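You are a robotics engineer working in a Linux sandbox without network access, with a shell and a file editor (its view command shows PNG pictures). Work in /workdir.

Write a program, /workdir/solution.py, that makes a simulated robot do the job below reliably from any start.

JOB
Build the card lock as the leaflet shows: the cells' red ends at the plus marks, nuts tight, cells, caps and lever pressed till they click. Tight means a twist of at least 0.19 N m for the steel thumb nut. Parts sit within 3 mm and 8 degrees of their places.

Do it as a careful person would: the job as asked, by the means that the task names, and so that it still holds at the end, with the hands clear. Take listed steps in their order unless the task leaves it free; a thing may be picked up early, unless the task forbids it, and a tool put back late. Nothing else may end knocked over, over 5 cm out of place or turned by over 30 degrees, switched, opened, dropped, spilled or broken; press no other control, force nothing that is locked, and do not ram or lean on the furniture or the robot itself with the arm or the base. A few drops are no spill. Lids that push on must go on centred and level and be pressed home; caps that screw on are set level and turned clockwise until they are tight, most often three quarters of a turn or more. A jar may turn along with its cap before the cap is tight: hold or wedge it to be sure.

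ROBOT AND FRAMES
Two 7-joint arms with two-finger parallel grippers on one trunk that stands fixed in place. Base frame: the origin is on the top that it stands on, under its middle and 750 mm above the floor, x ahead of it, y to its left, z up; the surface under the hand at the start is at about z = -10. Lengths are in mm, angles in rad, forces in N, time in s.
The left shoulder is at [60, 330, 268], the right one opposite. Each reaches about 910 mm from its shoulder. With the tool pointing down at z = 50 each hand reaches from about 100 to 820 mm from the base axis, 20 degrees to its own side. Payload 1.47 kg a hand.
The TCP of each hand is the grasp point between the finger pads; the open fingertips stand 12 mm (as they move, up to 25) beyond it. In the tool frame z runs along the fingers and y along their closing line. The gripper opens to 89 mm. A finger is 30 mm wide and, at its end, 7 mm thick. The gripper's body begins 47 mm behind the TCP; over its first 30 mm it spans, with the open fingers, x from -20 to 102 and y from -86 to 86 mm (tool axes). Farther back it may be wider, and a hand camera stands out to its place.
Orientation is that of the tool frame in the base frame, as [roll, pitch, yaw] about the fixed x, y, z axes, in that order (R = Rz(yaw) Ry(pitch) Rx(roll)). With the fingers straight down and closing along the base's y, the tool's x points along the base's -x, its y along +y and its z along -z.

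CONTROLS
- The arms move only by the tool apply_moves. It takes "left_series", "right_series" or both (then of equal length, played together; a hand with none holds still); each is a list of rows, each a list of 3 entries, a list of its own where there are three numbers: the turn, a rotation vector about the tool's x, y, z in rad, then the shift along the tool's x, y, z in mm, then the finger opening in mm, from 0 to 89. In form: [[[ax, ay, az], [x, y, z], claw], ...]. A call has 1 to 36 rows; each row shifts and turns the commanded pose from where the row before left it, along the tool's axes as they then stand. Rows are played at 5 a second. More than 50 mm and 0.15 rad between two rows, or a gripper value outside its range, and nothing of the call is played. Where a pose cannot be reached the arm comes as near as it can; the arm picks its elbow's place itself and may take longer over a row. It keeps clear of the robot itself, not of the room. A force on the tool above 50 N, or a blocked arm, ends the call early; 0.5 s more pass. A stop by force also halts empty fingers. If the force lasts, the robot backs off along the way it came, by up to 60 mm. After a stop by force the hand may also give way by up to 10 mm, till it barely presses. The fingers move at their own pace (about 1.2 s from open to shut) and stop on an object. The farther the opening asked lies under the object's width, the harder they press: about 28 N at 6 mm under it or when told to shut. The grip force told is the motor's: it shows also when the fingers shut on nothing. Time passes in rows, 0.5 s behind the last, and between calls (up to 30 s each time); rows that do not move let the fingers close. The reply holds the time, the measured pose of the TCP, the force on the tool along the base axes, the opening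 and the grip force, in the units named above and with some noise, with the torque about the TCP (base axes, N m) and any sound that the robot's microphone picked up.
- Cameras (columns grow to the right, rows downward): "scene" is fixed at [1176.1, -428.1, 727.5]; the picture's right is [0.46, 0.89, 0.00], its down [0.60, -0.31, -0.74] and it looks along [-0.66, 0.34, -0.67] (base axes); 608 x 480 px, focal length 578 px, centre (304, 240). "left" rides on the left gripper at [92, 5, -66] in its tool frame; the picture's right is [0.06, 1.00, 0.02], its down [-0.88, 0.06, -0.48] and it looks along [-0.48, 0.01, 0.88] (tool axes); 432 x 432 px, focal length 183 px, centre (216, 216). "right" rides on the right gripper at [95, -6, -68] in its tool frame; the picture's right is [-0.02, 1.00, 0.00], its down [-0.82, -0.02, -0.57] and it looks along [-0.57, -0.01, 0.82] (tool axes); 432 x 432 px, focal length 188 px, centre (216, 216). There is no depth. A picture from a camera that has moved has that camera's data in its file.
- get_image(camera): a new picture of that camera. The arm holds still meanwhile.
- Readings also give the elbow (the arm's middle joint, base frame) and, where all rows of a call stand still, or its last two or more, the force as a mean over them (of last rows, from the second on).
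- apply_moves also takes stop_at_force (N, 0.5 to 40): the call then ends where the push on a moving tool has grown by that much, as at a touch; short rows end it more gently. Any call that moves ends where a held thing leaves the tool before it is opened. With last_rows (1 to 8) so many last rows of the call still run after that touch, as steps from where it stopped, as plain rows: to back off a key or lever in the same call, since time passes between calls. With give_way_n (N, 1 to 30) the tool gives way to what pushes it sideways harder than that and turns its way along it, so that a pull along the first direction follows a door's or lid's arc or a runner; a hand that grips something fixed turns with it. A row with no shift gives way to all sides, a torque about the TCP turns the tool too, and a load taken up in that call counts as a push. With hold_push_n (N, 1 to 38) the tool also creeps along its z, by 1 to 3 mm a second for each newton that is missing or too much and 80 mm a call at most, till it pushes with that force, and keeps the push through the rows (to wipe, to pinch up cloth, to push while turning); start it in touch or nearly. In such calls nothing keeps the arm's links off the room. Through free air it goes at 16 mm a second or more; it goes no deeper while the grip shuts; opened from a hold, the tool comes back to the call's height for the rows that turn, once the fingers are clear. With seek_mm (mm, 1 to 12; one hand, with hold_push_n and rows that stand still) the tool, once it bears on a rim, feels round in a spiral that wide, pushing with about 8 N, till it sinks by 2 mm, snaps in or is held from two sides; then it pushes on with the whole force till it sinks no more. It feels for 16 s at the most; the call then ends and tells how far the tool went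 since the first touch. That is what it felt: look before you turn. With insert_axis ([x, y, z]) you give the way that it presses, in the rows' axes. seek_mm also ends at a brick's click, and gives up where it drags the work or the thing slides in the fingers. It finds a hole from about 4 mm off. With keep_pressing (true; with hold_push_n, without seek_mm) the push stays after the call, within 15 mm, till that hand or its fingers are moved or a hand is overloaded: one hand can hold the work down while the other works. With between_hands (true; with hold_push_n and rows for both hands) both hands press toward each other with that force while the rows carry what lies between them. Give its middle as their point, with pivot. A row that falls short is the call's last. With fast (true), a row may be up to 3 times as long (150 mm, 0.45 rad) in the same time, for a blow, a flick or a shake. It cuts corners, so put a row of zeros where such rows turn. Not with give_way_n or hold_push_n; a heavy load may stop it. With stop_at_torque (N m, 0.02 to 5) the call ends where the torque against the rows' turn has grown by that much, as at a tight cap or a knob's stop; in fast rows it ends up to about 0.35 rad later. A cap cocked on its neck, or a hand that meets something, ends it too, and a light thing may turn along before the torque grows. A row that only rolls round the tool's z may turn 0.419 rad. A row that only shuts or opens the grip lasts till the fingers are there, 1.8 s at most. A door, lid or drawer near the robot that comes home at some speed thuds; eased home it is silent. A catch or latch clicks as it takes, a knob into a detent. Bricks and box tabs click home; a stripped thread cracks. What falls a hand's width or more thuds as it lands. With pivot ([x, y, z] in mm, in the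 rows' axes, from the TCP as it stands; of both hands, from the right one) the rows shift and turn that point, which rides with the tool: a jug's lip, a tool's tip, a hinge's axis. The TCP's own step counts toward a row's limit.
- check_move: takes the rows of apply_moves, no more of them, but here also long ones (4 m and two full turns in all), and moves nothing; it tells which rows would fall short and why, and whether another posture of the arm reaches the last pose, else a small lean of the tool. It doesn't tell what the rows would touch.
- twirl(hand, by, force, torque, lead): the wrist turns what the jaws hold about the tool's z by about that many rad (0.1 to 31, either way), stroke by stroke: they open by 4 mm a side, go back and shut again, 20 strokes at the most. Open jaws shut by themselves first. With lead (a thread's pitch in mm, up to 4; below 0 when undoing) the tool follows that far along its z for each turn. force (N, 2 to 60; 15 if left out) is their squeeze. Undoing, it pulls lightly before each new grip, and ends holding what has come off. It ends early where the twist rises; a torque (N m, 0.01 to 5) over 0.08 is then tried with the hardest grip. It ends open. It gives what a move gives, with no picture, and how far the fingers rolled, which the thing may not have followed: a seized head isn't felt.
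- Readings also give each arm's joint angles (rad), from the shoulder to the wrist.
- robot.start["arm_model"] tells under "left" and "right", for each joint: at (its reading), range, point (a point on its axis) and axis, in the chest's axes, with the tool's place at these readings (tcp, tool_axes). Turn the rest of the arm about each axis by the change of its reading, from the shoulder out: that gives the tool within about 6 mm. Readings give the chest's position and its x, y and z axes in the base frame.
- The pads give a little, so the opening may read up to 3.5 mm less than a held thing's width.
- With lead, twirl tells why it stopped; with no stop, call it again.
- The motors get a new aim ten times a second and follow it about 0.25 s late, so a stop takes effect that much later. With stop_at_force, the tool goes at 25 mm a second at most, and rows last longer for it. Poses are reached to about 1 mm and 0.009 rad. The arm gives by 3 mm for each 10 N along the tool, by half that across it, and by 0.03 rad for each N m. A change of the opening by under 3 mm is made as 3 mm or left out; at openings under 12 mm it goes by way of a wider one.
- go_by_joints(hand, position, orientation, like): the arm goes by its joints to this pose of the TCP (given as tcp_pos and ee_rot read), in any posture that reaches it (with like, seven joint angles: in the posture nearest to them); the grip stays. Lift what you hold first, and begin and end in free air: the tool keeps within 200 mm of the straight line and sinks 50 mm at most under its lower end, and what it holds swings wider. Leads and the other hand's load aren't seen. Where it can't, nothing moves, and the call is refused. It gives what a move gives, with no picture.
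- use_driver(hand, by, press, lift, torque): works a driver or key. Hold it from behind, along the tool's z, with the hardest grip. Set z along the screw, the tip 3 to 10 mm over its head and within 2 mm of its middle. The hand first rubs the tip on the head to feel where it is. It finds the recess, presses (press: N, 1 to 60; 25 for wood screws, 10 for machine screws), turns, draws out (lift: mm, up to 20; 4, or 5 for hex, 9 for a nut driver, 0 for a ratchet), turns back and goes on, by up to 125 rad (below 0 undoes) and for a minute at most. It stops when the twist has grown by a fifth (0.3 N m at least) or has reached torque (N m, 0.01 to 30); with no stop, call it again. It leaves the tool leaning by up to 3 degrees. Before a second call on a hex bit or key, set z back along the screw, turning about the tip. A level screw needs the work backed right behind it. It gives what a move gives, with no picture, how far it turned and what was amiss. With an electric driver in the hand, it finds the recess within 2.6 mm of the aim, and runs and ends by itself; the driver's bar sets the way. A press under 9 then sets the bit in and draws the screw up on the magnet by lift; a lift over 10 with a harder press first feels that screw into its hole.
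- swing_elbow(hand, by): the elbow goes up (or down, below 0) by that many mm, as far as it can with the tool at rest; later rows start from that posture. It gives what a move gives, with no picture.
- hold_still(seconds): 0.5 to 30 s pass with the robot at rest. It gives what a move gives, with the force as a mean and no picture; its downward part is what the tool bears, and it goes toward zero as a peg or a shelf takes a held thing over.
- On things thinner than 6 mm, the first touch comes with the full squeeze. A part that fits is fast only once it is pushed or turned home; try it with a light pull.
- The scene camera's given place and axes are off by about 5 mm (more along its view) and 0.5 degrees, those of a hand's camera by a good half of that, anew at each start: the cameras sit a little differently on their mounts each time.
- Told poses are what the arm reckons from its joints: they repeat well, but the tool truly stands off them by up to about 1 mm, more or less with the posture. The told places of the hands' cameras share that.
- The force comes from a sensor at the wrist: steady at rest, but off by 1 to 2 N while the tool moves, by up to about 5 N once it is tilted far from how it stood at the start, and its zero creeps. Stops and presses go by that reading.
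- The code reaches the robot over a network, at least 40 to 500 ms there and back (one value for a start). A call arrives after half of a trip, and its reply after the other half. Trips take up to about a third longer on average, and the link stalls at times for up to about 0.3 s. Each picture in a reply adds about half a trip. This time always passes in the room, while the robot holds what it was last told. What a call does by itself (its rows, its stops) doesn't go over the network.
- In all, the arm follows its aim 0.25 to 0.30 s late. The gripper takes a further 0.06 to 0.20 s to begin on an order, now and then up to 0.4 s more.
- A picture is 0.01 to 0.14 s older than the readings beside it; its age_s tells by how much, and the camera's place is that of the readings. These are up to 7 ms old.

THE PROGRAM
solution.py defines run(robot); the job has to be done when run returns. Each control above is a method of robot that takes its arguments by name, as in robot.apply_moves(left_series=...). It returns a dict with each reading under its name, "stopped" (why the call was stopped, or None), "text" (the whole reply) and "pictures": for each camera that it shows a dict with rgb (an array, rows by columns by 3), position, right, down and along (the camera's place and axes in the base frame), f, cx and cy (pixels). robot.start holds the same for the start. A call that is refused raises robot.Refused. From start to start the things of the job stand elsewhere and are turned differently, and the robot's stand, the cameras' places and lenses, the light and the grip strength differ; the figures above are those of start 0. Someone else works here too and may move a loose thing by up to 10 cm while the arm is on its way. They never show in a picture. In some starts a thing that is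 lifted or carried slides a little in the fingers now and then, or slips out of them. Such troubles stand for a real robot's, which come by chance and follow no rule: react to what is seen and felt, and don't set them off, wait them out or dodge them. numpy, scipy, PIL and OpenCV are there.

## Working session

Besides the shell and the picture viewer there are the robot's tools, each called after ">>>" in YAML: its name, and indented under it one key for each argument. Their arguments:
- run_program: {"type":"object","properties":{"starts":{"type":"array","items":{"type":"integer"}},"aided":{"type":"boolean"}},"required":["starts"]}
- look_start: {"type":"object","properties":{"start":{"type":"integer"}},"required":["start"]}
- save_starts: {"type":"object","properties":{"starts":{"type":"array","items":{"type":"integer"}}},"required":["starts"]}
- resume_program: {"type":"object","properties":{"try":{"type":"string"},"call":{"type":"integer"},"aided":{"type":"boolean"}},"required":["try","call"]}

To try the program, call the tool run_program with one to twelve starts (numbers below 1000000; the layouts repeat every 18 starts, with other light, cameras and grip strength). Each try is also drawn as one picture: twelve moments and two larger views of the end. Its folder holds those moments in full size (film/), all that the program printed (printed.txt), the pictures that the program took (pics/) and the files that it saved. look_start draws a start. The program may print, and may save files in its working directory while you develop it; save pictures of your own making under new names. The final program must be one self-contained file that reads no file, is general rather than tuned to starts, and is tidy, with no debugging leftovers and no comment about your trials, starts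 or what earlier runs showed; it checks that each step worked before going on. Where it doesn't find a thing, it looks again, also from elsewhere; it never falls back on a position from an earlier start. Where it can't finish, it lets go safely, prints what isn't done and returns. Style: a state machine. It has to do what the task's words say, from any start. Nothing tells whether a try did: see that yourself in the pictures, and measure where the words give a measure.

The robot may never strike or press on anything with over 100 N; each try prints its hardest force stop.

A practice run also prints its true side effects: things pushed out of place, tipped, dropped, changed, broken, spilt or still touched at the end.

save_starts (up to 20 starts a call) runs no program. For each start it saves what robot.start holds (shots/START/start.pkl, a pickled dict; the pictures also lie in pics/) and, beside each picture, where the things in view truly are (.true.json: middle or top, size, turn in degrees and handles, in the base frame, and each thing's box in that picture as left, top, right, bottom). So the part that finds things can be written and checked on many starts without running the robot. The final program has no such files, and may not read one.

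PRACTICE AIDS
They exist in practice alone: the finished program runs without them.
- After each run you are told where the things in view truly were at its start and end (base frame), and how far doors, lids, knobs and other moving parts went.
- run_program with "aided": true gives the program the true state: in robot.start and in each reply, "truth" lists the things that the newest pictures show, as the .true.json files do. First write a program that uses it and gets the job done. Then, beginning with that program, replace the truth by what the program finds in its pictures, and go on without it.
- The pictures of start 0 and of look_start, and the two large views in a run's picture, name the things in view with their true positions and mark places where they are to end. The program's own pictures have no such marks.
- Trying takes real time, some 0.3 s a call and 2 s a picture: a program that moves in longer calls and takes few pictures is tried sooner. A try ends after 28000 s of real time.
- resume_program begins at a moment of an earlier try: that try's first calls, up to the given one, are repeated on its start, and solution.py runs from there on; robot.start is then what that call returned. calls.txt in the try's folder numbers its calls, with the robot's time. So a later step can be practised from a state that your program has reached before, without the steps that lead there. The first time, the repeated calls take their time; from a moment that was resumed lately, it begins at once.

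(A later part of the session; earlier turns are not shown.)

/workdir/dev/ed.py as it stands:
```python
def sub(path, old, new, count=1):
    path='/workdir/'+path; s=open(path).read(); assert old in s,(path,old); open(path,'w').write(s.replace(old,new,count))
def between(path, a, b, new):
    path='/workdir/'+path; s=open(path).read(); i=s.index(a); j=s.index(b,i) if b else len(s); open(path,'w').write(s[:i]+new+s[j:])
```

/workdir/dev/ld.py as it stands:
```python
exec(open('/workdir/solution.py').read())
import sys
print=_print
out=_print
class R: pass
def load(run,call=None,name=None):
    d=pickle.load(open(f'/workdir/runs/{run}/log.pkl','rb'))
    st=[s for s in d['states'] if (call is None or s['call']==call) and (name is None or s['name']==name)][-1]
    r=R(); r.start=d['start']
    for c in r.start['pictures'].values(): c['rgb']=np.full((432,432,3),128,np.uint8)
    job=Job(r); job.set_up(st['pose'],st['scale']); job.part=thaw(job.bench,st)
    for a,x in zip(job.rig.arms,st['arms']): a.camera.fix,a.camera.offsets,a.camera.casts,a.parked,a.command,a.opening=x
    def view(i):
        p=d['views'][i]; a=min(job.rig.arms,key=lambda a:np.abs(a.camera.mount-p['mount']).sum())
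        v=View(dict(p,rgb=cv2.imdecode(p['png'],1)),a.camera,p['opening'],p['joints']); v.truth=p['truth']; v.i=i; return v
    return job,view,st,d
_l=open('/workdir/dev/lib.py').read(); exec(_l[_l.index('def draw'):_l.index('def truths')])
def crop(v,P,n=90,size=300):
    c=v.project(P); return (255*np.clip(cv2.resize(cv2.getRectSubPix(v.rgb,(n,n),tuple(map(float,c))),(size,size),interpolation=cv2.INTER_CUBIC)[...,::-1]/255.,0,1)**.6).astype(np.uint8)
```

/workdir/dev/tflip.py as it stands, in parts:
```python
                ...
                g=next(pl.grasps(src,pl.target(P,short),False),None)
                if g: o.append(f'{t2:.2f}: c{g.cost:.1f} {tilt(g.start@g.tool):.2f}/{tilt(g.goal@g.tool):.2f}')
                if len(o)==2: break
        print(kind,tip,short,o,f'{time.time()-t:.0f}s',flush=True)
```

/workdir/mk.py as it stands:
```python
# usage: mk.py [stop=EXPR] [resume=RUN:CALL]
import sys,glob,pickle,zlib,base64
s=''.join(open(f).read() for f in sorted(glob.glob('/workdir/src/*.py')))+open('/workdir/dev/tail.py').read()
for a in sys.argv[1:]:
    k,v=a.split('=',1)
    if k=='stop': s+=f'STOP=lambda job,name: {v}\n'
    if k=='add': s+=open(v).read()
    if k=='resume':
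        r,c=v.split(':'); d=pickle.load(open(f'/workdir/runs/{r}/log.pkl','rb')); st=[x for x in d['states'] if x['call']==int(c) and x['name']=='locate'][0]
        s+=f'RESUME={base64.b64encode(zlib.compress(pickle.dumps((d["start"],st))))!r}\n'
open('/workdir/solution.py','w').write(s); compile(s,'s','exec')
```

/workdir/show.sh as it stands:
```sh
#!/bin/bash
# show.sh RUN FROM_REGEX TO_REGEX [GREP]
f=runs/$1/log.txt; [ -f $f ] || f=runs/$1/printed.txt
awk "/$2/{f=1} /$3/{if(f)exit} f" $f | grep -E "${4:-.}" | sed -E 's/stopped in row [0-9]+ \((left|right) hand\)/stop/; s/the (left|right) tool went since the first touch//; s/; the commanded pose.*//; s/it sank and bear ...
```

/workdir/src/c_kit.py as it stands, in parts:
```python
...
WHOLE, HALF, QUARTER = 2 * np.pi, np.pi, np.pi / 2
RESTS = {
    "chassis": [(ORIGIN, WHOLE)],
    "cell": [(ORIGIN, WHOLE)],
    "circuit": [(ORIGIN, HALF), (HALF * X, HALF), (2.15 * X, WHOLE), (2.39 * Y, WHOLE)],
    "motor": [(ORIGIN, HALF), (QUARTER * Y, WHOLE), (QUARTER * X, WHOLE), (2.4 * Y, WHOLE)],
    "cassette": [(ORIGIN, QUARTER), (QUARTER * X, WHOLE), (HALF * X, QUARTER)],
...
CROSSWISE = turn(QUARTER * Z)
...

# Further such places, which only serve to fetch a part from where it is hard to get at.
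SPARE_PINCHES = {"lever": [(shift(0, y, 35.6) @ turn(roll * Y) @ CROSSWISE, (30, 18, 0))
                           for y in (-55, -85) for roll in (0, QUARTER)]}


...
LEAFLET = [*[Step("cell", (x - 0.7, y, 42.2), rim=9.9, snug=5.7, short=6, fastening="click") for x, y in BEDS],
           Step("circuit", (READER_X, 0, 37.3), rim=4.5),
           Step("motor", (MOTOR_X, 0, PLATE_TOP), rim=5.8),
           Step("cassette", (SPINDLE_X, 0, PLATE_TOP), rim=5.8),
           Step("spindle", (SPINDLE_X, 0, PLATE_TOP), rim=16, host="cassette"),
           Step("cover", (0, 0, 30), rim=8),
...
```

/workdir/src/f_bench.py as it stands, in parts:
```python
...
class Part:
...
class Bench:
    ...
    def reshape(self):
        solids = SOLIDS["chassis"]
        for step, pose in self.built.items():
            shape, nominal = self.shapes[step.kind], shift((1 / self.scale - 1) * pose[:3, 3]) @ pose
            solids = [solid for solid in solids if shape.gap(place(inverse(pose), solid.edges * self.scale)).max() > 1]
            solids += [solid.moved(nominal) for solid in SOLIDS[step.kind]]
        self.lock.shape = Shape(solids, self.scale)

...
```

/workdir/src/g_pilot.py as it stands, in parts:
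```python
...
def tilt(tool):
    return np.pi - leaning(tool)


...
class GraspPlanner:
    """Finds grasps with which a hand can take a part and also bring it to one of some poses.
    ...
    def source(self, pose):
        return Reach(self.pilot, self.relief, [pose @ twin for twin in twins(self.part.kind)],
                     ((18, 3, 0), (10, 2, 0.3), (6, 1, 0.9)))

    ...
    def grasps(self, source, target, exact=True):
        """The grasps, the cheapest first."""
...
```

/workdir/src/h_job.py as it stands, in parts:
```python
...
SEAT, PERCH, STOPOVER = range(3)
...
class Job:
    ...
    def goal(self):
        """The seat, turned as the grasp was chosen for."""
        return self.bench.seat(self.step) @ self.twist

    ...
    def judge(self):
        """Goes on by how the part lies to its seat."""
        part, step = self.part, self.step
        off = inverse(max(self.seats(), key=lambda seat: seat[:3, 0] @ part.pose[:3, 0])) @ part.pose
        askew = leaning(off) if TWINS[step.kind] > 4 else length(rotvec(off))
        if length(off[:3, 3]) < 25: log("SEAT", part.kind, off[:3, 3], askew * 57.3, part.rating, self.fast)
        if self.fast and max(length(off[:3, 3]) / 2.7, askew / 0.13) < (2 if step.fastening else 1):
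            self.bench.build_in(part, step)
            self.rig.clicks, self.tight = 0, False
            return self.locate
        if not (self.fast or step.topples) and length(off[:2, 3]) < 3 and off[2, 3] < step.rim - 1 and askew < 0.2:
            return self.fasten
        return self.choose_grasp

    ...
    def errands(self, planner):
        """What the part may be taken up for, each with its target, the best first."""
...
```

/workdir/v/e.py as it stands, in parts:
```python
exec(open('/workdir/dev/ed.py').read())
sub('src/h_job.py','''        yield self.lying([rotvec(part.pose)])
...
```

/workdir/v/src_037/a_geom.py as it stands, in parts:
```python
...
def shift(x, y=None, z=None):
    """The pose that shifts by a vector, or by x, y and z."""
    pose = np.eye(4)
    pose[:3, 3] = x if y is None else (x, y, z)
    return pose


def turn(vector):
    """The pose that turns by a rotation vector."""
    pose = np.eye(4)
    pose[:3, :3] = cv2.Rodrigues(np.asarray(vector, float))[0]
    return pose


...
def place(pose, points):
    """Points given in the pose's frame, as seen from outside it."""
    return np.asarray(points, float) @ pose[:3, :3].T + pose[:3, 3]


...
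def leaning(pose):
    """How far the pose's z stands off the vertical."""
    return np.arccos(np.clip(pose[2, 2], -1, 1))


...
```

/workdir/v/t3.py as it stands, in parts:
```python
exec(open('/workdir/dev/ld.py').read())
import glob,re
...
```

```bash
cd /workdir && export OMP_NUM_THREADS=1 && nproc && cat > /tmp/t.py <<'E'
exec(open('/workdir/dev/ld.py').read())
import time,sys
LOGGING=False
def log(*a): pass
run,kind=sys.argv[1:3]
if len(sys.argv)>3: exec(sys.argv[3])
job,view,st,d=load(run,name='choose_grasp')
b=job.bench
# roll the build back to this kind
n=[s.kind for s in LEAFLET].index(kind)
b.built={s:p for s,p in b.built.items() if LEAFLET.index(s)<n}; b.reshape(); b.parts=[]
shape=b.shapes[kind]
for tip,_ in RESTS[kind][1:]:
  for dz in (-0.8,0.3):
    pose=b.pose@shift(-20,-110,0)@turn(0.3*Z)@turn(tip)
    pose=shift((b.pose[2,3]+dz-place(pose,shape.hull)[:,2].min())*Z)@pose
    part=job.part=Part(kind,shape,pose); b.parts=[part]
    planner=GraspPlanner(job.pilot,part,0); source=planner.source(part.pose); t=time.time()
    for errand,target in job.errands(planner):
        gs=list(itertools.islice(planner.grasps(source,target,exact=errand!=STOPOVER),12))
        if gs:
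            print(run,f'{b.scale:.3f}',kind,f'from {leaning(pose):.2f} dz {dz}: errand',errand,f'tip {leaning(target.poses[0]):.2f}',len(gs),[f'{g.cost:.1f} {tilt(g.start@g.tool):.2f}/{tilt(g.goal@g.tool):.2f}' for g in gs[:2]],f'{time.time()-t:.0f}s',flush=True); break
E
for k in lens nut cap circuit motor cassette spindle; do echo 046_start139 $k; done | xargs -P4 -L1 python /tmp/t.py | sort -k3,3 -s
```

```text
1
046_start139 0.926 cap from 3.14 dz -0.8: errand 2 tip 1.57 2 ['6.2 0.63/0.94', '6.2 0.63/0.94'] 15s
046_start139 0.926 cap from 3.14 dz 0.3: errand 2 tip 1.57 2 ['5.7 0.63/0.94', '5.7 0.63/0.94'] 16s
046_start139 0.926 cap from 1.57 dz -0.8: errand 2 tip 0.00 1 ['6.9 0.47/1.10'] 25s
046_start139 0.926 cap from 1.57 dz 0.3: errand 2 tip 0.00 1 ['6.9 0.47/1.10'] 26s
046_start139 0.926 cassette from 1.57 dz -0.8: errand 0 tip 0.00 1 ['7.5 0.47/1.10'] 2s
046_start139 0.926 cassette from 1.57 dz 0.3: errand 0 tip 0.00 1 ['7.5 0.47/1.10'] 2s
046_start139 0.926 cassette from 3.14 dz -0.8: errand 2 tip 1.57 12 ['5.2 0.79/0.79', '5.3 0.63/0.94'] 11s
046_start139 0.926 cassette from 3.14 dz 0.3: errand 2 tip 1.57 12 ['4.9 0.63/0.94', '5.0 0.79/0.79'] 6s
046_start139 0.926 circuit from 3.14 dz -0.8: errand 2 tip 1.57 12 ['4.5 0.79/0.79', '4.7 0.63/0.94'] 14s
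046_start139 0.926 circuit from 3.14 dz 0.3: errand 2 tip 1.57 12 ['4.5 0.79/0.79', '4.7 0.63/0.94'] 14s
046_start139 0.926 circuit from 2.15 dz -0.8: errand 2 tip 0.40 2 ['7.1 0.58/1.17', '9.5 0.76/1.03'] 4s
046_start139 0.926 circuit from 2.15 dz 0.3: errand 2 tip 0.40 2 ['7.1 0.58/1.17', '8.6 0.76/1.03'] 4s
046_start139 0.926 circuit from 2.39 dz -0.8: errand 2 tip 0.80 12 ['4.4 0.82/0.77', '4.8 0.82/0.77'] 7s
046_start139 0.926 circuit from 2.39 dz 0.3: errand 2 tip 0.80 12 ['4.4 0.82/0.77', '4.8 0.82/0.77'] 8s
046_start139 0.926 lens from 3.14 dz -0.8: errand 2 tip 3.14 12 ['0.7 0.00/0.00', '0.7 0.00/0.00'] 22s
046_start139 0.926 lens from 3.14 dz 0.3: errand 2 tip 1.75 4 ['6.7 0.94/0.45', '6.8 0.31/1.08'] 25s
046_start139 0.926 lens from 0.65 dz -0.8: errand 0 tip 0.00 8 ['3.4 0.49/0.16', '3.4 0.49/0.16'] 4s
046_start139 0.926 lens from 0.65 dz 0.3: errand 0 tip 0.00 12 ['3.4 0.49/0.16', '3.4 0.49/0.16'] 4s
046_start139 0.926 lens from 1.57 dz -0.8: errand 2 tip 0.40 3 ['6.3 0.16/1.01', '6.5 0.00/1.17'] 29s
046_start139 0.926 lens from 1.57 dz 0.3: errand 2 tip 0.40 5 ['5.4 0.16/1.01', '5.7 0.16/1.01'] 23s
046_start139 0.926 motor from 1.57 dz -0.8: errand 2 tip 0.00 1 ['6.8 0.94/0.63'] 5s
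046_start139 0.926 motor from 1.57 dz 0.3: errand 2 tip 0.00 1 ['6.8 0.94/0.63'] 5s
046_start139 0.926 motor from 1.57 dz -0.8: errand 2 tip 0.00 8 ['5.9 0.47/1.10', '6.3 0.47/1.10'] 7s
046_start139 0.926 motor from 1.57 dz 0.3: errand 2 tip 0.00 8 ['5.9 0.47/1.10', '6.2 0.47/1.10'] 7s
046_start139 0.926 motor from 2.40 dz -0.8: errand 2 tip 0.80 2 ['6.4 0.83/0.77', '7.6 1.00/0.64'] 4s
046_start139 0.926 motor from 2.40 dz 0.3: errand 2 tip 0.80 4 ['6.1 0.83/0.77', '6.2 0.83/0.77'] 4s
046_start139 0.926 nut from 3.14 dz -0.8: errand 2 tip 3.14 12 ['0.8 0.00/0.00', '0.8 0.00/0.00'] 15s
046_start139 0.926 nut from 3.14 dz 0.3: errand 2 tip 1.75 4 ['6.5 0.31/1.08', '6.5 0.31/1.08'] 16s
046_start139 0.926 nut from 0.75 dz -0.8: errand 0 tip 0.00 12 ['2.4 0.44/0.31', '2.4 0.44/0.31'] 12s
046_start139 0.926 nut from 0.75 dz 0.3: errand 0 tip 0.00 12 ['2.3 0.44/0.31', '2.4 0.59/0.16'] 12s
046_start139 0.926 nut from 1.57 dz -0.8: errand 0 tip 0.00 12 ['6.0 0.31/1.26', '6.2 0.16/1.41'] 21s
046_start139 0.926 nut from 1.57 dz 0.3: errand 0 tip 0.00 12 ['5.8 0.47/1.10', '5.9 0.31/1.26'] 21s
046_start139 0.926 spindle from 1.57 dz -0.8: errand 0 tip 0.00 12 ['6.0 0.47/1.10', '6.1 0.16/1.41'] 7s
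046_start139 0.926 spindle from 1.57 dz 0.3: errand 0 tip 0.00 12 ['5.6 0.31/1.26', '5.6 0.47/1.10'] 6s
```

```bash
cd /workdir && export OMP_NUM_THREADS=1 && for k in lens nut cap; do python /tmp/t.py 046_start139 $k 'SPARE_PINCHES.update(nut=[(shift(6*Z),(0,25.8,0))],lens=[(shift(3.3*Z),(0,16,0))],cap=[(shift(3.5*Z),(0,39.8,0))])'; done; grep -n -A22 "def free_spots" src/f_bench.py; grep -n -A14 "def relief" src/f_bench.py; grep -n -A45 "^class Relief" src/*.py
```

```text
046_start139 0.926 lens from 3.14 dz -0.8: errand 2 tip 1.75 2 ['5.8 1.10/0.29', '6.0 1.10/0.29'] 23s
046_start139 0.926 lens from 3.14 dz 0.3: errand 2 tip 1.75 11 ['5.5 1.10/0.29', '5.7 1.10/0.29'] 26s
046_start139 0.926 lens from 0.65 dz -0.8: errand 0 tip 0.00 8 ['3.4 0.49/0.16', '3.4 0.49/0.16'] 2s
046_start139 0.926 lens from 0.65 dz 0.3: errand 0 tip 0.00 12 ['3.4 0.49/0.16', '3.4 0.49/0.16'] 2s
046_start139 0.926 lens from 1.57 dz -0.8: errand 2 tip 0.40 3 ['6.3 0.16/1.01', '6.5 0.00/1.17'] 16s
046_start139 0.926 lens from 1.57 dz 0.3: errand 2 tip 0.40 7 ['5.4 0.16/1.01', '5.7 0.16/1.01'] 17s
046_start139 0.926 nut from 3.14 dz -0.8: errand 2 tip 1.75 4 ['6.6 0.79/0.61', '6.7 0.79/0.61'] 11s
046_start139 0.926 nut from 3.14 dz 0.3: errand 2 tip 1.57 2 ['6.5 1.10/0.47', '6.7 1.10/0.47'] 14s
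046_start139 0.926 nut from 0.75 dz -0.8: errand 0 tip 0.00 12 ['2.4 0.44/0.31', '2.4 0.44/0.31'] 6s
046_start139 0.926 nut from 0.75 dz 0.3: errand 0 tip 0.00 12 ['2.3 0.44/0.31', '2.4 0.59/0.16'] 6s
046_start139 0.926 nut from 1.57 dz -0.8: errand 0 tip 0.00 12 ['6.0 0.31/1.26', '6.2 0.16/1.41'] 11s
046_start139 0.926 nut from 1.57 dz 0.3: errand 0 tip 0.00 12 ['5.8 0.47/1.10', '5.9 0.31/1.26'] 10s
046_start139 0.926 cap from 3.14 dz -0.8: errand 2 tip 1.57 10 ['6.1 0.94/0.63', '6.2 0.63/0.94'] 13s
046_start139 0.926 cap from 3.14 dz 0.3: errand 2 tip 1.57 12 ['5.7 0.63/0.94', '5.7 0.63/0.94'] 16s
046_start139 0.926 cap from 1.57 dz -0.8: errand 2 tip 0.00 1 ['6.9 0.47/1.10'] 14s
046_start139 0.926 cap from 1.57 dz 0.3: errand 2 tip 0.00 1 ['6.9 0.47/1.10'] 14s
404:    def free_spots(self, part):
405-        """Points on the board, each with the room that is free about it."""
406-        free = np.abs(self.relief(but=part).heights - self.pose[2, 3]) < 1
407-        room = Relief(cv2.distanceTransform(free.astype(np.uint8), cv2.DIST_L2, 3))
408-        grid = lattice(380, 15)
409-        spots = place(self.pose, np.c_[grid, np.zeros(len(grid))])
410-        return spots, room.under(spots)
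411-
412-
204:    def relief(self, but=None):
205-        return Relief(self.ground.heights, self.things(but))
206-
207-    def skyline(self, but=None, floor=UNSEEN_HEIGHT):
208-        """The relief for a passing hand: it is filled up to a floor above the board, and has the shunned places."""
209-        return Relief(np.maximum(self.ground.heights, self.pose[2, 3] + floor), self.things(but) + self.shunned)
210-
211-    def shun(self, part):
212-        """Till a part is found again, passing hands keep clear of all places to which it could have swung."""
213-        top = place(part.pose, part.shape.hull)[:, 2].max() + 5
214-        room = Shape([rod(ORIGIN, -Z, 50, 2 * part.shape.radius, "steel")])
215-        self.shunned.append(Part("room", room, shift(*part.middle[:2], top)))
216-
217-    def lose(self, part):
218-        self.parts = [other for other in self.parts if other is not part]
src/f_bench.py:9:class Relief:
src/f_bench.py-10-    """A map of how high things stand, with a cell for each square millimetre."""
src/f_bench.py-11-    CORNER, SIZE = np.array([-100, -750]), np.array([1200, 1500])
src/f_bench.py-12-
src/f_bench.py-13-    def __init__(self, floor, parts=()):
src/f_bench.py-14-        self.heights = np.full(self.SIZE, floor, np.float32)
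src/f_bench.py-15-        self.widened = {}
src/f_bench.py-16-        for part in parts:
src/f_bench.py-17-            window, heights = footprint(part.shape, part.pose.tobytes())
src/f_bench.py-18-            self.heights[window] = np.maximum(self.heights[window], heights)
src/f_bench.py-19-
src/f_bench.py-20-    @classmethod
src/f_bench.py-21-    def cells(cls, points):
src/f_bench.py-22-        return np.clip(np.round(points[..., :2]).astype(int) - cls.CORNER, 0, cls.SIZE - 1)
src/f_bench.py-23-
src/f_bench.py-24-    def under(self, points, margin=0):
src/f_bench.py-25-        """The greatest height within a margin of each point. Tall things, which cannot be passed over, get less."""
src/f_bench.py-26-        if margin not in self.widened:
src/f_bench.py-27-            narrow = cv2.getStructuringElement(cv2.MORPH_ELLIPSE, (2 * min(margin, 4) + 1,) * 2)
src/f_bench.py-28-            self.widened[margin] = cv2.dilate(self.heights, narrow)
src/f_bench.py-29-            if margin > 4:
src/f_bench.py-30-                low = np.where(self.heights < TALL, self.heights, self.heights.min())
src/f_bench.py-31-                self.widened[margin] = np.maximum(self.widened[margin], cv2.dilate(low, np.ones((2 * margin + 1,) * 2)))
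src/f_bench.py-32-        cells = self.cells(points)
src/f_bench.py-33-        return self.widened[margin][cells[..., 0], cells[..., 1]]
src/f_bench.py-34-
src/f_bench.py-35-    def headroom(self, points, margin):
src/f_bench.py-36-        return (points[:, 2] - self.under(points, margin)).min()
src/f_bench.py-37-
src/f_bench.py-38-
src/f_bench.py-39-@functools.lru_cache
src/f_bench.py-40-def footprint(shape, pose_bytes):
src/f_bench.py-41-    """The window of a relief that a thing covers, and its heights there."""
src/f_bench.py-42-    pose = np.frombuffer(pose_bytes).reshape(4, 4)
src/f_bench.py-43-    extent = place(pose, corners(shape.low, shape.high))
src/f_bench.py-44-    low, high = (Relief.cells(end) for end in (extent.min(0), extent.max(0)))
src/f_bench.py-45-    window = np.s_[low[0]:high[0] + 1, low[1]:high[1] + 1]
src/f_bench.py-46-    inward, top, depth = inverse(pose), extent[:, 2].max() + 1, np.ptp(extent[:, 2]) + 2
src/f_bench.py-47-    heights = []
src/f_bench.py-48-    for line in np.mgrid[window].transpose(1, 2, 0) + Relief.CORNER:
src/f_bench.py-49-        starts = np.c_[line, np.full(len(line), top)]
src/f_bench.py-50-        shares = shape.meets(place(inward, starts), place(inward, starts - depth * Z))
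src/f_bench.py-51-        heights.append(np.where(shares < 1, top - depth * shares, -np.inf))
src/f_bench.py-52-    return window, np.float32(heights)
src/f_bench.py-53-
src/f_bench.py-54-
```

```bash
cd /workdir && export OMP_NUM_THREADS=1 && python - <<'E'
exec(open('/workdir/dev/ed.py').read())
sub('src/c_kit.py','''# Further such places, which only serve to fetch a part from where it is hard to get at.
SPARE_PINCHES = {"lever": [(shift(0, y, 35.6) @ turn(roll * Y) @ CROSSWISE, (30, 18, 0))
                           for y in (-55, -85) for roll in (0, QUARTER)]}
''','''# Further such places, which only serve to turn a part over or to fetch it from where it is hard to get at.
SPARE_PINCHES = {
    "nut": [(shift(6 * Z), (0, 25.8, 0))],
    "lens": [(shift(3.3 * Z), (0, 16, 0))],
    "lever": [(shift(0, y, 35.6) @ turn(roll * Y) @ CROSSWISE, (30, 18, 0))
              for y in (-55, -85) for roll in (0, QUARTER)],
}
''')
E
python mk.py resume=046_start81:943 'stop=job.step.kind=="lever"'
```

```text
(no output)
```

>>> resume_program:
  try: "046_start81"
  call: 943
  aided: true

```text
start 81: the program ran to its end; ended at 2363 s after 154 calls; force stops 0; side effects: none; picture: runs/047_start81/film.png
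truly, at the start (base frame, mm): spring cassette middle [500.0, -23.0, 17.0], turned 72.0 degrees; square spindle middle [434.0, -229.0, 34.0], turned -69.0 degrees; clutch motor middle [315.0, 19.0, 19.0], turned 41.0 degrees; reader circuit middle [359.0, -268.0, 17.0], turned -120.0 degrees; bronze lock cover middle [205.0, 184.0, 23.0], turned 81.0 degrees; lock cell middle [489.0, 323.0, 16.0], turned 85.0 degrees; lock cell middle [483.0, 230.0, 16.0], turned -99.0 degrees; lock cell middle [417.0, 347.0, 16.0], turned 81.0 degrees; lock cell middle [410.0, 259.0, 16.0], turned 84.0 degrees; steel thumb nut middle [343.0, 333.0, 16.0], turned -141.0 degrees; steel thumb nut middle [344.0, 250.0, 16.0], turned 138.0 degrees; round reader cap middle [300.0, 404.0, 7.0], turned -170.0 degrees; green signal lens middle [163.0, 22.0, 4.0], turned -142.0 degrees; door lever middle [152.0, -189.0, 14.0], turned -158.0 degrees; lock chassis middle [394.0, 41.0, 46.0], turned -95.0 degrees; card lock board middle [351.0, 45.0, 16.0], turned -95.0 degrees
truly, at the end (base frame, mm): spring cassette middle [384.0, -55.0, 48.0], turned -96.0 degrees; square spindle middle [384.0, -55.0, 66.0], turned 174.0 degrees; bronze lock cover middle [393.0, 41.0, 52.0], turned -96.0 degrees; steel thumb nut middle [406.0, 166.0, 74.0], turned 149.0 degrees; steel thumb nut middle [381.0, -84.0, 74.0], turned -142.0 degrees; round reader cap middle [391.0, 22.0, 71.0], turned 95.0 degrees; green signal lens middle [394.0, 60.0, 71.0], turned -173.0 degrees; door lever middle [155.0, -188.0, 14.0], turned -158.0 degrees; card lock board middle [353.0, 46.0, 16.0], turned -95.0 degrees; lock chassis middle [393.0, 41.0, 46.0], turned -96.0 degrees; card lock leaflet middle [649.0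, -19.0, 126.0], turned -95.0 degrees
[1002] Setback: the right hand did not arrive: stopped in row 4 (right hand): the held thing left the tool; the commanded pose is now the measured one.
[1097] END left 1 t 2362.7 MB 357
```

```bash
cd /workdir && ./show.sh 047_start81 'locate lens' 'locate lever' 'Setback|grasp |close|left|land|SLID' | grep -v pregrasp | cut -c1-150
```

```text
 close 57 lens [285.6 5.6 15.2] z [-0.01 0.01 1.] <m0.54 e0.54 p0.99 s1.00> err [-0.4 0.6 -0.8] tilt 180 yaw -27.0
[956 t2102 cpu3 v5] choose_grasp lens
 grasp 2 right 5.46 tilt 1.12/0.29 [8.54 0. -2.58] 15 18 8
 left 0.20 width -0.26 27.8 [-0.7 3. 0.]
 TRUE-SLIDE 975 apply_moves [-10.5 0. 21.1] -> [-7.7 0. 23.4] 23.20
 close 36 lens [286.3 6.8 16.8] z [-0.35 0.48 0.8] <m0.33 e0.33 p0.94 s0.96> err [0.3 -1.2 -0.2] tilt 90 yaw 0.0
[988 t2170 cpu25 v11] choose_grasp lens
 grasp 2 right 3.98 tilt 0.30/0.63 [0.4 0. 7.4] 15 10 8
 left 0.00 width 1.44 27.7 [-1.1 2.6 0.]
 TRUE-SLIDE 1002 apply_moves [2. 1.2 25.5] -> [42.1 73.6 46.7] 0.00
Setback: the right hand did not arrive: stop: the held thing left the tool
 close 5 lens [274.8 264.6 17.5] z [-0.22 0.46 0.86] <m-0.00 e0.00 p0.00 s0.00> err [-6.2 196.6 0.5] tilt 90 yaw -63.0
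 close 44 lens [280.1 67.8 16.8] z [-0.9 -0.44 -0.01] <m0.39 e0.40 p0.97 s0.88> err [-0.9 -0.2 -0.2] tilt 90 yaw -63.0
 close 45 lens [280.4 67.7 17.2] z [-0.89 -0.46 -0.02] <m0.40 e0.40 p0.99 s0.94> err [-0.6 -0.3 0.2] tilt 90 yaw -63.0
[1026 t2226 cpu37 v19] choose_grasp lens
 grasp 2 left 5.84 tilt 0.17/1.01 [-3.25 0. 11.65] 15 18 8
 left -0.16 width -0.26 28.0 [-0.4 -0.9 1.2]
 TRUE-SLIDE 1047 apply_moves [-6.2 -0.5 23.7] -> [-6.7 -0.5 26.6] 23.20
 close 62 lens [287.4 6.1 16.9] z [0.55 0.23 0.8] <m0.57 e0.58 p0.99 s0.91> err [-0.6 0.1 0.9] tilt 34 yaw 106.0
[1059 t2299 cpu53 v25] choose_grasp lens
 grasp 0 left 4.07 tilt 0.33/0.31 [4.45 0. 9.6] 15 18 8
 left -1.19 width -0.26 27.9 [-0.4 -0.5 1.3]
 land [0.62 5.97 -0.01] -> [0.44 6. 3.17] [0.05 0.21 0.04] [-1.2 -0.2 3.8]
 land [0. 0. 0.] -> [0.09 -0.72 1.66] [-0.17 0.14 -0.08] [0.3 -3.3 2.9]
 TRUE-SLIDE 1081 apply_moves [4.1 -0. 27.] -> [4.2 -0.2 25.] 23.20
```

```bash
cd /workdir && export OMP_NUM_THREADS=1 && python final.py | grep -v "UNDEFINED .* top"; cp solution.py v/final_048.py; cp -r src v/src_048; sed -n 1,45p solution.py; grep -n "log(\|truth\|open(" solution.py
```

```text
unused globals []
unused methods []
unused attributes set()
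2383 lines; long: []
"""Builds the card lock that the leaflet shows, with two arms and their hand cameras.

Lengths are in mm, angles in rad, forces in N. A pose is a 4 x 4 matrix.
"""
import bisect
import collections
import contextlib
import functools
import itertools
from dataclasses import dataclass

import cv2
import numpy as np
from scipy import ndimage
from scipy.spatial.transform import Rotation


# ---------------------------------------------------------------------------
# Poses
# ---------------------------------------------------------------------------

X, Y, Z = np.eye(3)
ORIGIN = np.zeros(3)


def shift(x, y=None, z=None):
    """The pose that shifts by a vector, or by x, y and z."""
    pose = np.eye(4)
    pose[:3, 3] = x if y is None else (x, y, z)
    return pose


def turn(vector):
    """The pose that turns by a rotation vector."""
    pose = np.eye(4)
    pose[:3, :3] = cv2.Rodrigues(np.asarray(vector, float))[0]
    return pose


def frame(x, y, z, origin):
    pose = np.eye(4)
    pose[:3] = np.column_stack([x, y, z, origin])
    return pose


467:    levels = np.log(image + 20)
487:    tints = np.log(pixels[(pixels.min(1) > 50) & (pixels.max(1) < 250)])
501:    levels = np.log(image + 100).astype(np.float32)
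1807:    shades = np.log(sample(view.rgb, view.project(spots)[None]).mean(2) + 20)
```

>>> run_program:
  starts: [198,199,200,201,202,203,204,205]

```text
start 198: the program ran to its end; ended at 2142 s after 1166 calls; force stops 1, the hardest at 52 N; side effects: none; picture: runs/048_start198/film.png
truly, at the start (base frame, mm): spring cassette middle [290.0, -158.0, 10.0], turned 70.0 degrees; square spindle middle [859.0, 107.0, 28.0], turned -176.0 degrees; clutch motor middle [502.0, 132.0, 13.0], turned 29.0 degrees; reader circuit middle [829.0, 37.0, 10.0], turned 35.0 degrees; bronze lock cover middle [618.0, -135.0, 17.0], turned 155.0 degrees; lock cell middle [268.0, 76.0, 9.0], turned 11.0 degrees; lock cell middle [337.0, 106.0, 9.0], turned 180.0 degrees; lock cell middle [274.0, 43.0, 9.0], turned -177.0 degrees; lock cell middle [357.0, 47.0, 9.0], turned -177.0 degrees; steel thumb nut middle [306.0, -28.0, 10.0], turned -69.0 degrees; steel thumb nut middle [363.0, -18.0, 10.0], turned -21.0 degrees; round reader cap middle [632.0, 140.0, 9.0], turned 72.0 degrees; green signal lens middle [385.0, -150.0, 9.0], turned -6.0 degrees; door lever middle [862.0, -80.0, 13.0], turned -55.0 degrees; card lock leaflet middle [581.0, 300.0, 120.0], turned 3.0 degrees; lock chassis middle [568.0, 45.0, 40.0], turned 3.0 degrees
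truly, at the end (base frame, mm): bronze lock cover middle [570.0, 45.0, 46.0], turned 3.0 degrees; steel thumb nut middle [698.0, 51.0, 68.0], turned -99.0 degrees; steel thumb nut middle [441.0, 38.0, 68.0], turned 14.0 degrees; round reader cap middle [589.0, 46.0, 65.0], turned 103.0 degrees; green signal lens middle [550.0, 44.0, 65.0], turned 84.0 degrees; door lever middle [671.0, 3.0, 84.0], turned 3.0 degrees
The lock is built.

start 199: the program ran to its end; ended at 2136 s after 1090 calls; force stops 1, the hardest at 71 N; side effects: none; picture: runs/048_start199/film.png
truly, at the start (base frame, mm): spring cassette middle [330.0, -177.0, 19.0], turned -117.0 degrees; square spindle middle [487.0, -261.0, 37.0], turned -93.0 degrees; clutch motor middle [516.0, -65.0, 22.0], turned 135.0 degrees; reader circuit middle [434.0, -283.0, 19.0], turned 44.0 degrees; bronze lock cover middle [221.0, 34.0, 26.0], turned 103.0 degrees; lock cell middle [456.0, 340.0, 18.0], turned 106.0 degrees; lock cell middle [478.0, 246.0, 18.0], turned -94.0 degrees; lock cell middle [416.0, 338.0, 18.0], turned 90.0 degrees; lock cell middle [417.0, 254.0, 18.0], turned 90.0 degrees; steel thumb nut middle [342.0, 381.0, 18.0], turned -88.0 degrees; steel thumb nut middle [367.0, 227.0, 18.0], turned -68.0 degrees; round reader cap middle [179.0, 308.0, 9.0], turned 121.0 degrees; green signal lens middle [256.0, 356.0, 18.0], turned 152.0 degrees; door lever middle [194.0, -189.0, 20.0], turned 177.0 degrees; card lock leaflet middle [661.0, 21.0, 127.0], turned -90.0 degrees; lock chassis middle [405.0, 40.0, 49.0], turned -90.0 degrees
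truly, at the end (base frame, mm): bronze lock cover middle [406.0, 40.0, 56.0], turned -90.0 degrees; steel thumb nut middle [405.0, 170.0, 78.0], turned 140.0 degrees; steel thumb nut middle [407.0, -90.0, 78.0], turned 35.0 degrees; round reader cap middle [406.0, 20.0, 75.0], turned -118.0 degrees; green signal lens middle [406.0, 60.0, 75.0], turned -48.0 degrees; door lever middle [359.0, -59.0, 93.0], turned -90.0 degrees
Setback: the cover does not come up.
Setback: the left hand did not arrive: stopped in row 7 (left hand): the held thing left the tool; the commanded pose is now the measured one.
The lock is built.

start 200: the program ran to its end; ended at 2011 s after 999 calls; force stops 0; side effects: none; picture: runs/048_start200/film.png
truly, at the start (base frame, mm): spring cassette middle [483.0, -30.0, 19.0], turned -83.0 degrees; square spindle middle [456.0, -380.0, 37.0], turned -83.0 degrees; clutch motor middle [492.0, -227.0, 22.0], turned 48.0 degrees; reader circuit middle [500.0, -334.0, 19.0], turned 55.0 degrees; bronze lock cover middle [287.0, -112.0, 26.0], turned 87.0 degrees; lock cell middle [432.0, 194.0, 18.0], turned 82.0 degrees; lock cell middle [445.0, 97.0, 18.0], turned -79.0 degrees; lock cell middle [380.0, 176.0, 18.0], turned 94.0 degrees; lock cell middle [378.0, 105.0, 18.0], turned 75.0 degrees; steel thumb nut middle [301.0, 179.0, 19.0], turned 150.0 degrees; steel thumb nut middle [323.0, 128.0, 19.0], turned -171.0 degrees; round reader cap middle [203.0, 222.0, 18.0], turned 157.0 degrees; green signal lens middle [152.0, 70.0, 6.0], turned 135.0 degrees; door lever middle [187.0, -342.0, 17.0], turned -116.0 degrees; lock chassis middle [401.0, -107.0, 49.0], turned -87.0 degrees; card lock board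 middle [357.0, -109.0, 19.0], turned -87.0 degrees
truly, at the end (base frame, mm): bronze lock cover middle [407.0, -103.0, 55.0], turned -89.0 degrees; steel thumb nut middle [409.0, -231.0, 77.0], turned -87.0 degrees; steel thumb nut middle [405.0, 25.0, 77.0], turned 66.0 degrees; round reader cap middle [407.0, -122.0, 74.0], turned 160.0 degrees; green signal lens middle [407.0, -83.0, 74.0], turned 45.0 degrees; door lever middle [361.0, -201.0, 92.0], turned -90.0 degrees
The lock is built.

start 201: the program ran to its end; ended at 2450 s after 1117 calls; force stops 0; side effects: none; picture: runs/048_start201/film.png
truly, at the start (base frame, mm): spring cassette middle [347.0, -194.0, 17.0], turned -82.0 degrees; square spindle middle [500.0, -287.0, 35.0], turned 109.0 degrees; clutch motor middle [515.0, 113.0, 20.0], turned 158.0 degrees; reader circuit middle [558.0, -369.0, 6.0], turned -110.0 degrees; bronze lock cover middle [167.0, -45.0, 13.0], turned -89.0 degrees; lock cell middle [485.0, 252.0, 16.0], turned 91.0 degrees; lock cell middle [446.0, 178.0, 16.0], turned -88.0 degrees; lock cell middle [408.0, 263.0, 16.0], turned -89.0 degrees; lock cell middle [412.0, 182.0, 16.0], turned 93.0 degrees; steel thumb nut middle [320.0, 336.0, 6.0], turned 91.0 degrees; steel thumb nut middle [334.0, 148.0, 17.0], turned -152.0 degrees; round reader cap middle [163.0, 277.0, 5.0], turned -157.0 degrees; green signal lens middle [184.0, 187.0, 5.0], turned 66.0 degrees; door lever middle [237.0, -268.0, 19.0], turned 175.0 degrees; lock chassis middle [410.0, -24.0, 47.0], turned -87.0 degrees; card lock board middle [367.0, -26.0, 17.0], turned -87.0 degrees
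truly, at the end (base frame, mm): bronze lock cover middle [409.0, -25.0, 53.0], turned -87.0 degrees; steel thumb nut middle [417.0, -149.0, 74.0], turned 124.0 degrees; steel thumb nut middle [403.0, 101.0, 74.0], turned 82.0 degrees; round reader cap middle [410.0, -44.0, 71.0], turned -111.0 degrees; green signal lens middle [408.0, -6.0, 71.0], turned 24.0 degrees; door lever middle [369.0, -122.0, 89.0], turned -87.0 degrees
The lock is built.

start 202: the program ran to its end; ended at 1406 s after 933 calls; force stops 0; side effects: none; picture: runs/048_start202/film.png
truly, at the start (base frame, mm): spring cassette middle [431.0, -81.0, 16.0], turned 93.0 degrees; square spindle middle [415.0, -212.0, 33.0], turned -101.0 degrees; clutch motor middle [448.0, 61.0, 19.0], turned -32.0 degrees; reader circuit middle [338.0, -270.0, 12.0], turned -22.0 degrees; bronze lock cover middle [221.0, 32.0, 23.0], turned 93.0 degrees; lock cell middle [439.0, 346.0, 15.0], turned 88.0 degrees; lock cell middle [418.0, 266.0, 15.0], turned -108.0 degrees; lock cell middle [367.0, 343.0, 15.0], turned 92.0 degrees; lock cell middle [381.0, 268.0, 15.0], turned 88.0 degrees; steel thumb nut middle [340.0, 405.0, 7.0], turned 81.0 degrees; steel thumb nut middle [322.0, 271.0, 16.0], turned 89.0 degrees; round reader cap middle [198.0, 370.0, 15.0], turned 127.0 degrees; green signal lens middle [113.0, 207.0, 4.0], turned -166.0 degrees; door lever middle [140.0, -218.0, 14.0], turned -136.0 degrees; card lock leaflet middle [611.0, 50.0, 127.0], turned -93.0 degrees; lock chassis middle [363.0, 69.0, 45.0], turned -92.0 degrees
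truly, at the end (base frame, mm): spring cassette middle [360.0, -24.0, 47.0], turned -2.0 degrees; square spindle middle [388.0, -212.0, 13.0], turned -35.0 degrees; clutch motor middle [362.0, 11.0, 49.0], turned 89.0 degrees; reader circuit middle [363.0, 50.0, 51.0], turned 88.0 degrees; bronze lock cover middle [221.0, 32.0, 23.0], turned 93.0 degrees; lock cell middle [377.0, 106.0, 48.0], turned -92.0 degrees; lock cell middle [353.0, 159.0, 48.0], turned -92.0 degrees; lock cell middle [351.0, 107.0, 48.0], turned -92.0 degrees; lock cell middle [378.0, 158.0, 48.0], turned -92.0 degrees; steel thumb nut middle [322.0, 271.0, 16.0], turned 89.0 degrees; round reader cap middle [198.0, 370.0, 15.0], turned 127.0 degrees; green signal lens middle [113.0, 207.0, 4.0], turned -166.0 degrees; door lever middle [140.0, -218.0, 14.0], turned -136.0 degrees
Setback: the left hand did not arrive: stopped in row 6 (left hand): the held thing left the tool; the commanded pose is now the measured one.
Setback: there is no grasp on the spindle.
Setback: there is no grasp on the spindle.
Setback: there is no grasp on the spindle.
Setback: there is no grasp on the spindle.
Setback: there is no grasp on the spindle.
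Setback: there is no grasp on the spindle.
Setback: there is no grasp on the spindle.
Setback: there is no grasp on the spindle.
Not done: spindle, cover, nut, nut, cap, lens, lever.

start 203: the program ran to its end; ended at 1930 s after 1019 calls; force stops 0; side effects: none; picture: runs/048_start203/film.png
truly, at the start (base frame, mm): spring cassette middle [282.0, 307.0, 17.0], turned 89.0 degrees; square spindle middle [407.0, -229.0, 33.0], turned 92.0 degrees; clutch motor middle [458.0, -28.0, 19.0], turned -110.0 degrees; reader circuit middle [331.0, -294.0, 12.0], turned 95.0 degrees; bronze lock cover middle [124.0, 83.0, 12.0], turned -102.0 degrees; lock cell middle [457.0, 336.0, 16.0], turned 80.0 degrees; lock cell middle [453.0, 254.0, 16.0], turned -95.0 degrees; lock cell middle [400.0, 334.0, 16.0], turned 81.0 degrees; lock cell middle [396.0, 247.0, 16.0], turned 89.0 degrees; steel thumb nut middle [345.0, 324.0, 16.0], turned 107.0 degrees; steel thumb nut middle [349.0, 261.0, 16.0], turned 2.0 degrees; round reader cap middle [459.0, 60.0, 16.0], turned 77.0 degrees; green signal lens middle [167.0, 287.0, 5.0], turned 112.0 degrees; door lever middle [256.0, -208.0, 19.0], turned -175.0 degrees; card lock leaflet middle [617.0, -15.0, 127.0], turned -95.0 degrees; lock chassis middle [379.0, 47.0, 45.0], turned -91.0 degrees
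truly, at the end (base frame, mm): bronze lock cover middle [374.0, 45.0, 51.0], turned -89.0 degrees; steel thumb nut middle [376.0, -77.0, 72.0], turned -38.0 degrees; steel thumb nut middle [373.0, 166.0, 72.0], turned -84.0 degrees; round reader cap middle [375.0, 26.0, 69.0], turned 79.0 degrees; green signal lens middle [374.0, 64.0, 69.0], turned -123.0 degrees; door lever middle [331.0, -48.0, 86.0], turned -91.0 degrees
The lock is built.

start 204: the program ran to its end; ended at 2114 s after 952 calls; force stops 0; side effects: none; picture: runs/048_start204/film.png
truly, at the start (base frame, mm): spring cassette middle [281.0, 323.0, 10.0], turned 74.0 degrees; square spindle middle [406.0, -284.0, 28.0], turned -121.0 degrees; clutch motor middle [468.0, -72.0, 13.0], turned 99.0 degrees; reader circuit middle [283.0, -334.0, 10.0], turned -33.0 degrees; bronze lock cover middle [255.0, 14.0, 17.0], turned -110.0 degrees; lock cell middle [469.0, 289.0, 9.0], turned 70.0 degrees; lock cell middle [457.0, 190.0, 9.0], turned -90.0 degrees; lock cell middle [428.0, 281.0, 9.0], turned 84.0 degrees; lock cell middle [395.0, 191.0, 9.0], turned -102.0 degrees; steel thumb nut middle [387.0, 328.0, 10.0], turned -16.0 degrees; steel thumb nut middle [330.0, 242.0, 10.0], turned -125.0 degrees; round reader cap middle [472.0, -184.0, 9.0], turned 102.0 degrees; green signal lens middle [147.0, -46.0, -2.0], turned -79.0 degrees; door lever middle [245.0, -258.0, 13.0], turned -33.0 degrees; lock chassis middle [382.0, -9.0, 40.0], turned -96.0 degrees; card lock board middle [339.0, -4.0, 10.0], turned -96.0 degrees
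truly, at the end (base frame, mm): bronze lock cover middle [383.0, -9.0, 46.0], turned -96.0 degrees; steel thumb nut middle [368.0, -136.0, 68.0], turned 135.0 degrees; steel thumb nut middle [397.0, 118.0, 68.0], turned 121.0 degrees; round reader cap middle [381.0, -28.0, 65.0], turned -106.0 degrees; green signal lens middle [385.0, 11.0, 65.0], turned -153.0 degrees; door lever middle [326.0, -100.0, 84.0], turned -97.0 degrees
The lock is built.

start 205: the program ran to its end; ended at 2135 s after 1021 calls; force stops 0; side effects: none; picture: runs/048_start205/film.png
truly, at the start (base frame, mm): spring cassette middle [522.0, -185.0, 13.0], turned 166.0 degrees; square spindle middle [474.0, -327.0, 31.0], turned -95.0 degrees; clutch motor middle [340.0, -177.0, 16.0], turned -7.0 degrees; reader circuit middle [343.0, -306.0, 13.0], turned 135.0 degrees; bronze lock cover middle [193.0, -21.0, 15.0], turned 92.0 degrees; lock cell middle [469.0, 255.0, 12.0], turned 79.0 degrees; lock cell middle [479.0, 139.0, 12.0], turned -67.0 degrees; lock cell middle [434.0, 267.0, 12.0], turned 89.0 degrees; lock cell middle [432.0, 177.0, 12.0], turned 100.0 degrees; steel thumb nut middle [352.0, 183.0, 13.0], turned 138.0 degrees; steel thumb nut middle [392.0, 145.0, 13.0], turned 122.0 degrees; round reader cap middle [272.0, 245.0, 12.0], turned -92.0 degrees; green signal lens middle [327.0, 146.0, 12.0], turned 38.0 degrees; door lever middle [213.0, -242.0, 14.0], turned 165.0 degrees; lock chassis middle [423.0, -45.0, 43.0], turned -89.0 degrees; card lock board middle [379.0, -46.0, 13.0], turned -89.0 degrees
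truly, at the end (base frame, mm): bronze lock cover middle [424.0, -46.0, 50.0], turned -89.0 degrees; steel thumb nut middle [425.0, -173.0, 72.0], turned 77.0 degrees; steel thumb nut middle [421.0, 83.0, 72.0], turned 103.0 degrees; round reader cap middle [424.0, -66.0, 68.0], turned 43.0 degrees; green signal lens middle [423.0, -26.0, 68.0], turned -13.0 degrees; door lever middle [378.0, -144.0, 87.0], turned -89.0 degrees
The lock is built.
```

```bash
cd /workdir; cat dev/pp.py dev/adopt.py; ls runs/048_start202 runs/048_start202/pics | head -20; ls runs/048_start202/pics | wc -l; cat runs/048_start198/printed.txt runs/048_start199/printed.txt; grep -v "apply_moves$\|check_move$\|get_image$\|swing_elbow$\|twirl$" runs/048_start19[89]/calls.txt | head -30
```

```text
import sys,glob,cv2,numpy as np
ims=[]; D=f'/workdir/runs/{sys.argv[1]}'
F=sorted((f for f in glob.glob(D+'/pics/*.png') if '/000_' not in f),key=lambda f:int(f.split('/')[-1].split('_')[0]))
C=[l.split()[0] for l in open(D+'/calls.txt') if 'get_image' in l]; print(len(F),len(C))
for n in sys.argv[2:]:
    im=cv2.imread(F[C.index(n)]); im=np.uint8(255*(im/255)**.7); cv2.putText(im,n,(4,18),0,.6,(0,255,255),2); ims.append(im)
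while len(ims)%3: ims.append(ims[0]*0)
cv2.imwrite('/workdir/v/a.png',np.vstack([np.hstack(ims[i:i+3]) for i in range(0,len(ims),3)]))
# adopt.py RUN CALL TEMPLATE_RUN LEFT x,y,z,yaw(chassis middle) kind x,y,z : makes a log.pkl for an unaided try, to resume it
exec(open('/workdir/dev/ld.py').read())
import glob,json
run,call,tmpl,left,ch,kind,spot=sys.argv[1:]; D=f'/workdir/runs/{run}'
r=R(); r.start=pickle.load(open(f"/workdir/shots/{run.split('start')[1]}/start.pkl",'rb')); job=Job(r)
F=sorted((f for f in glob.glob(D+'/pics/*.json') if '/000_' not in f),key=lambda f:int(f.split('/')[-1].split('_')[0]))
C=[int(l.split()[0]) for l in open(D+'/calls.txt') if 'get_image' in l]
def vw(f,c):
    p=dict(json.load(open(f)),rgb=cv2.imread(f[:-4]+'png')[...,::-1]); a=job.rig.arms['right' in f]; G['calls']=c
    q=a.chain.solve(told_pose(p)@inverse(a.camera.mount),-1)
    return View(p,a.camera,89,a.chain.forward(q)[1:])
job.find_chassis(); V=[vw(f,c) for f,c in zip(F,C) if c<115]; shape,pose=job.bench.lock.shape,job.bench.pose
for doubt in (slack((5,5,6),(1e-4,1e-4,.03)),slack(2,(1e-4,1e-4,.01))): pose=anneal(shape,pose,V[:10:2],doubt)
pose,scale=calibrate(pose,USUAL_SCALE,V[:10]); shape=Shape(SOLIDS['chassis'],scale)
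pose=max((pose@turn(y*Z) for y in fan(2)),key=lambda p:rate(shape,p,V[:10]).edges)
job.set_up(*calibrate(pose,scale,V)); b=job.bench
t=[s for s in pickle.load(open(f'/workdir/runs/{tmpl}/log.pkl','rb'))['states'] if s['left']==int(left)][0]
b.built={LEAFLET[n]:T for n,T in t['built']}; b.reshape()
W=[vw(f,c) for f,c in zip(F,C) if int(call)<c<int(call)+12]; P=np.array(eval(spot),float)
part=b.search(kind,b.plan(W,P,120),3)[0]; print(part.pose,part.middle,part.rating); b.parts=[part]
G['calls']=int(call); st=freeze(job,'locate')
start={k:v for k,v in r.start.items() if k not in('pictures','text','truth')}; start['pictures']={c:{k:v for k,v in d.items() if k!='rgb'} for c,d in r.start['pictures'].items()}
st['adopted']=True
pickle.dump(dict(start=start,views=G['views'],states=[st]),open(D+'/log.pkl','wb'))
runs/048_start202:
calls.txt
film
film.png
pics
printed.txt
solution.py

runs/048_start202/pics:
000_left.json
000_left.png
000_right.json
000_right.png
000_scene.json
000_scene.png
010_left.json
010_left.png
014_left.json
014_left.png
017_left.json
416
The lock is built.
Setback: the cover does not come up.
Setback: the left hand did not arrive: stopped in row 7 (left hand): the held thing left the tool; the commanded pose is now the measured one.
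The lock is built.
runs/048_start198/calls.txt:221 339.1 s go_by_joints
runs/048_start198/calls.txt:375 596.4 s go_by_joints
runs/048_start198/calls.txt:575 862.9 s go_by_joints
runs/048_start198/calls.txt:890 1686.6 s go_by_joints
runs/048_start198/calls.txt:946 1769.5 s go_by_joints
runs/048_start198/calls.txt:961 1803.1 s go_by_joints
runs/048_start199/calls.txt:468 733.2 s go_by_joints
runs/048_start199/calls.txt:900 1809.0 s go_by_joints
runs/048_start199/calls.txt:974 1929.2 s go_by_joints
runs/048_start199/calls.txt:1090 2136.1 s go_by_joints
```

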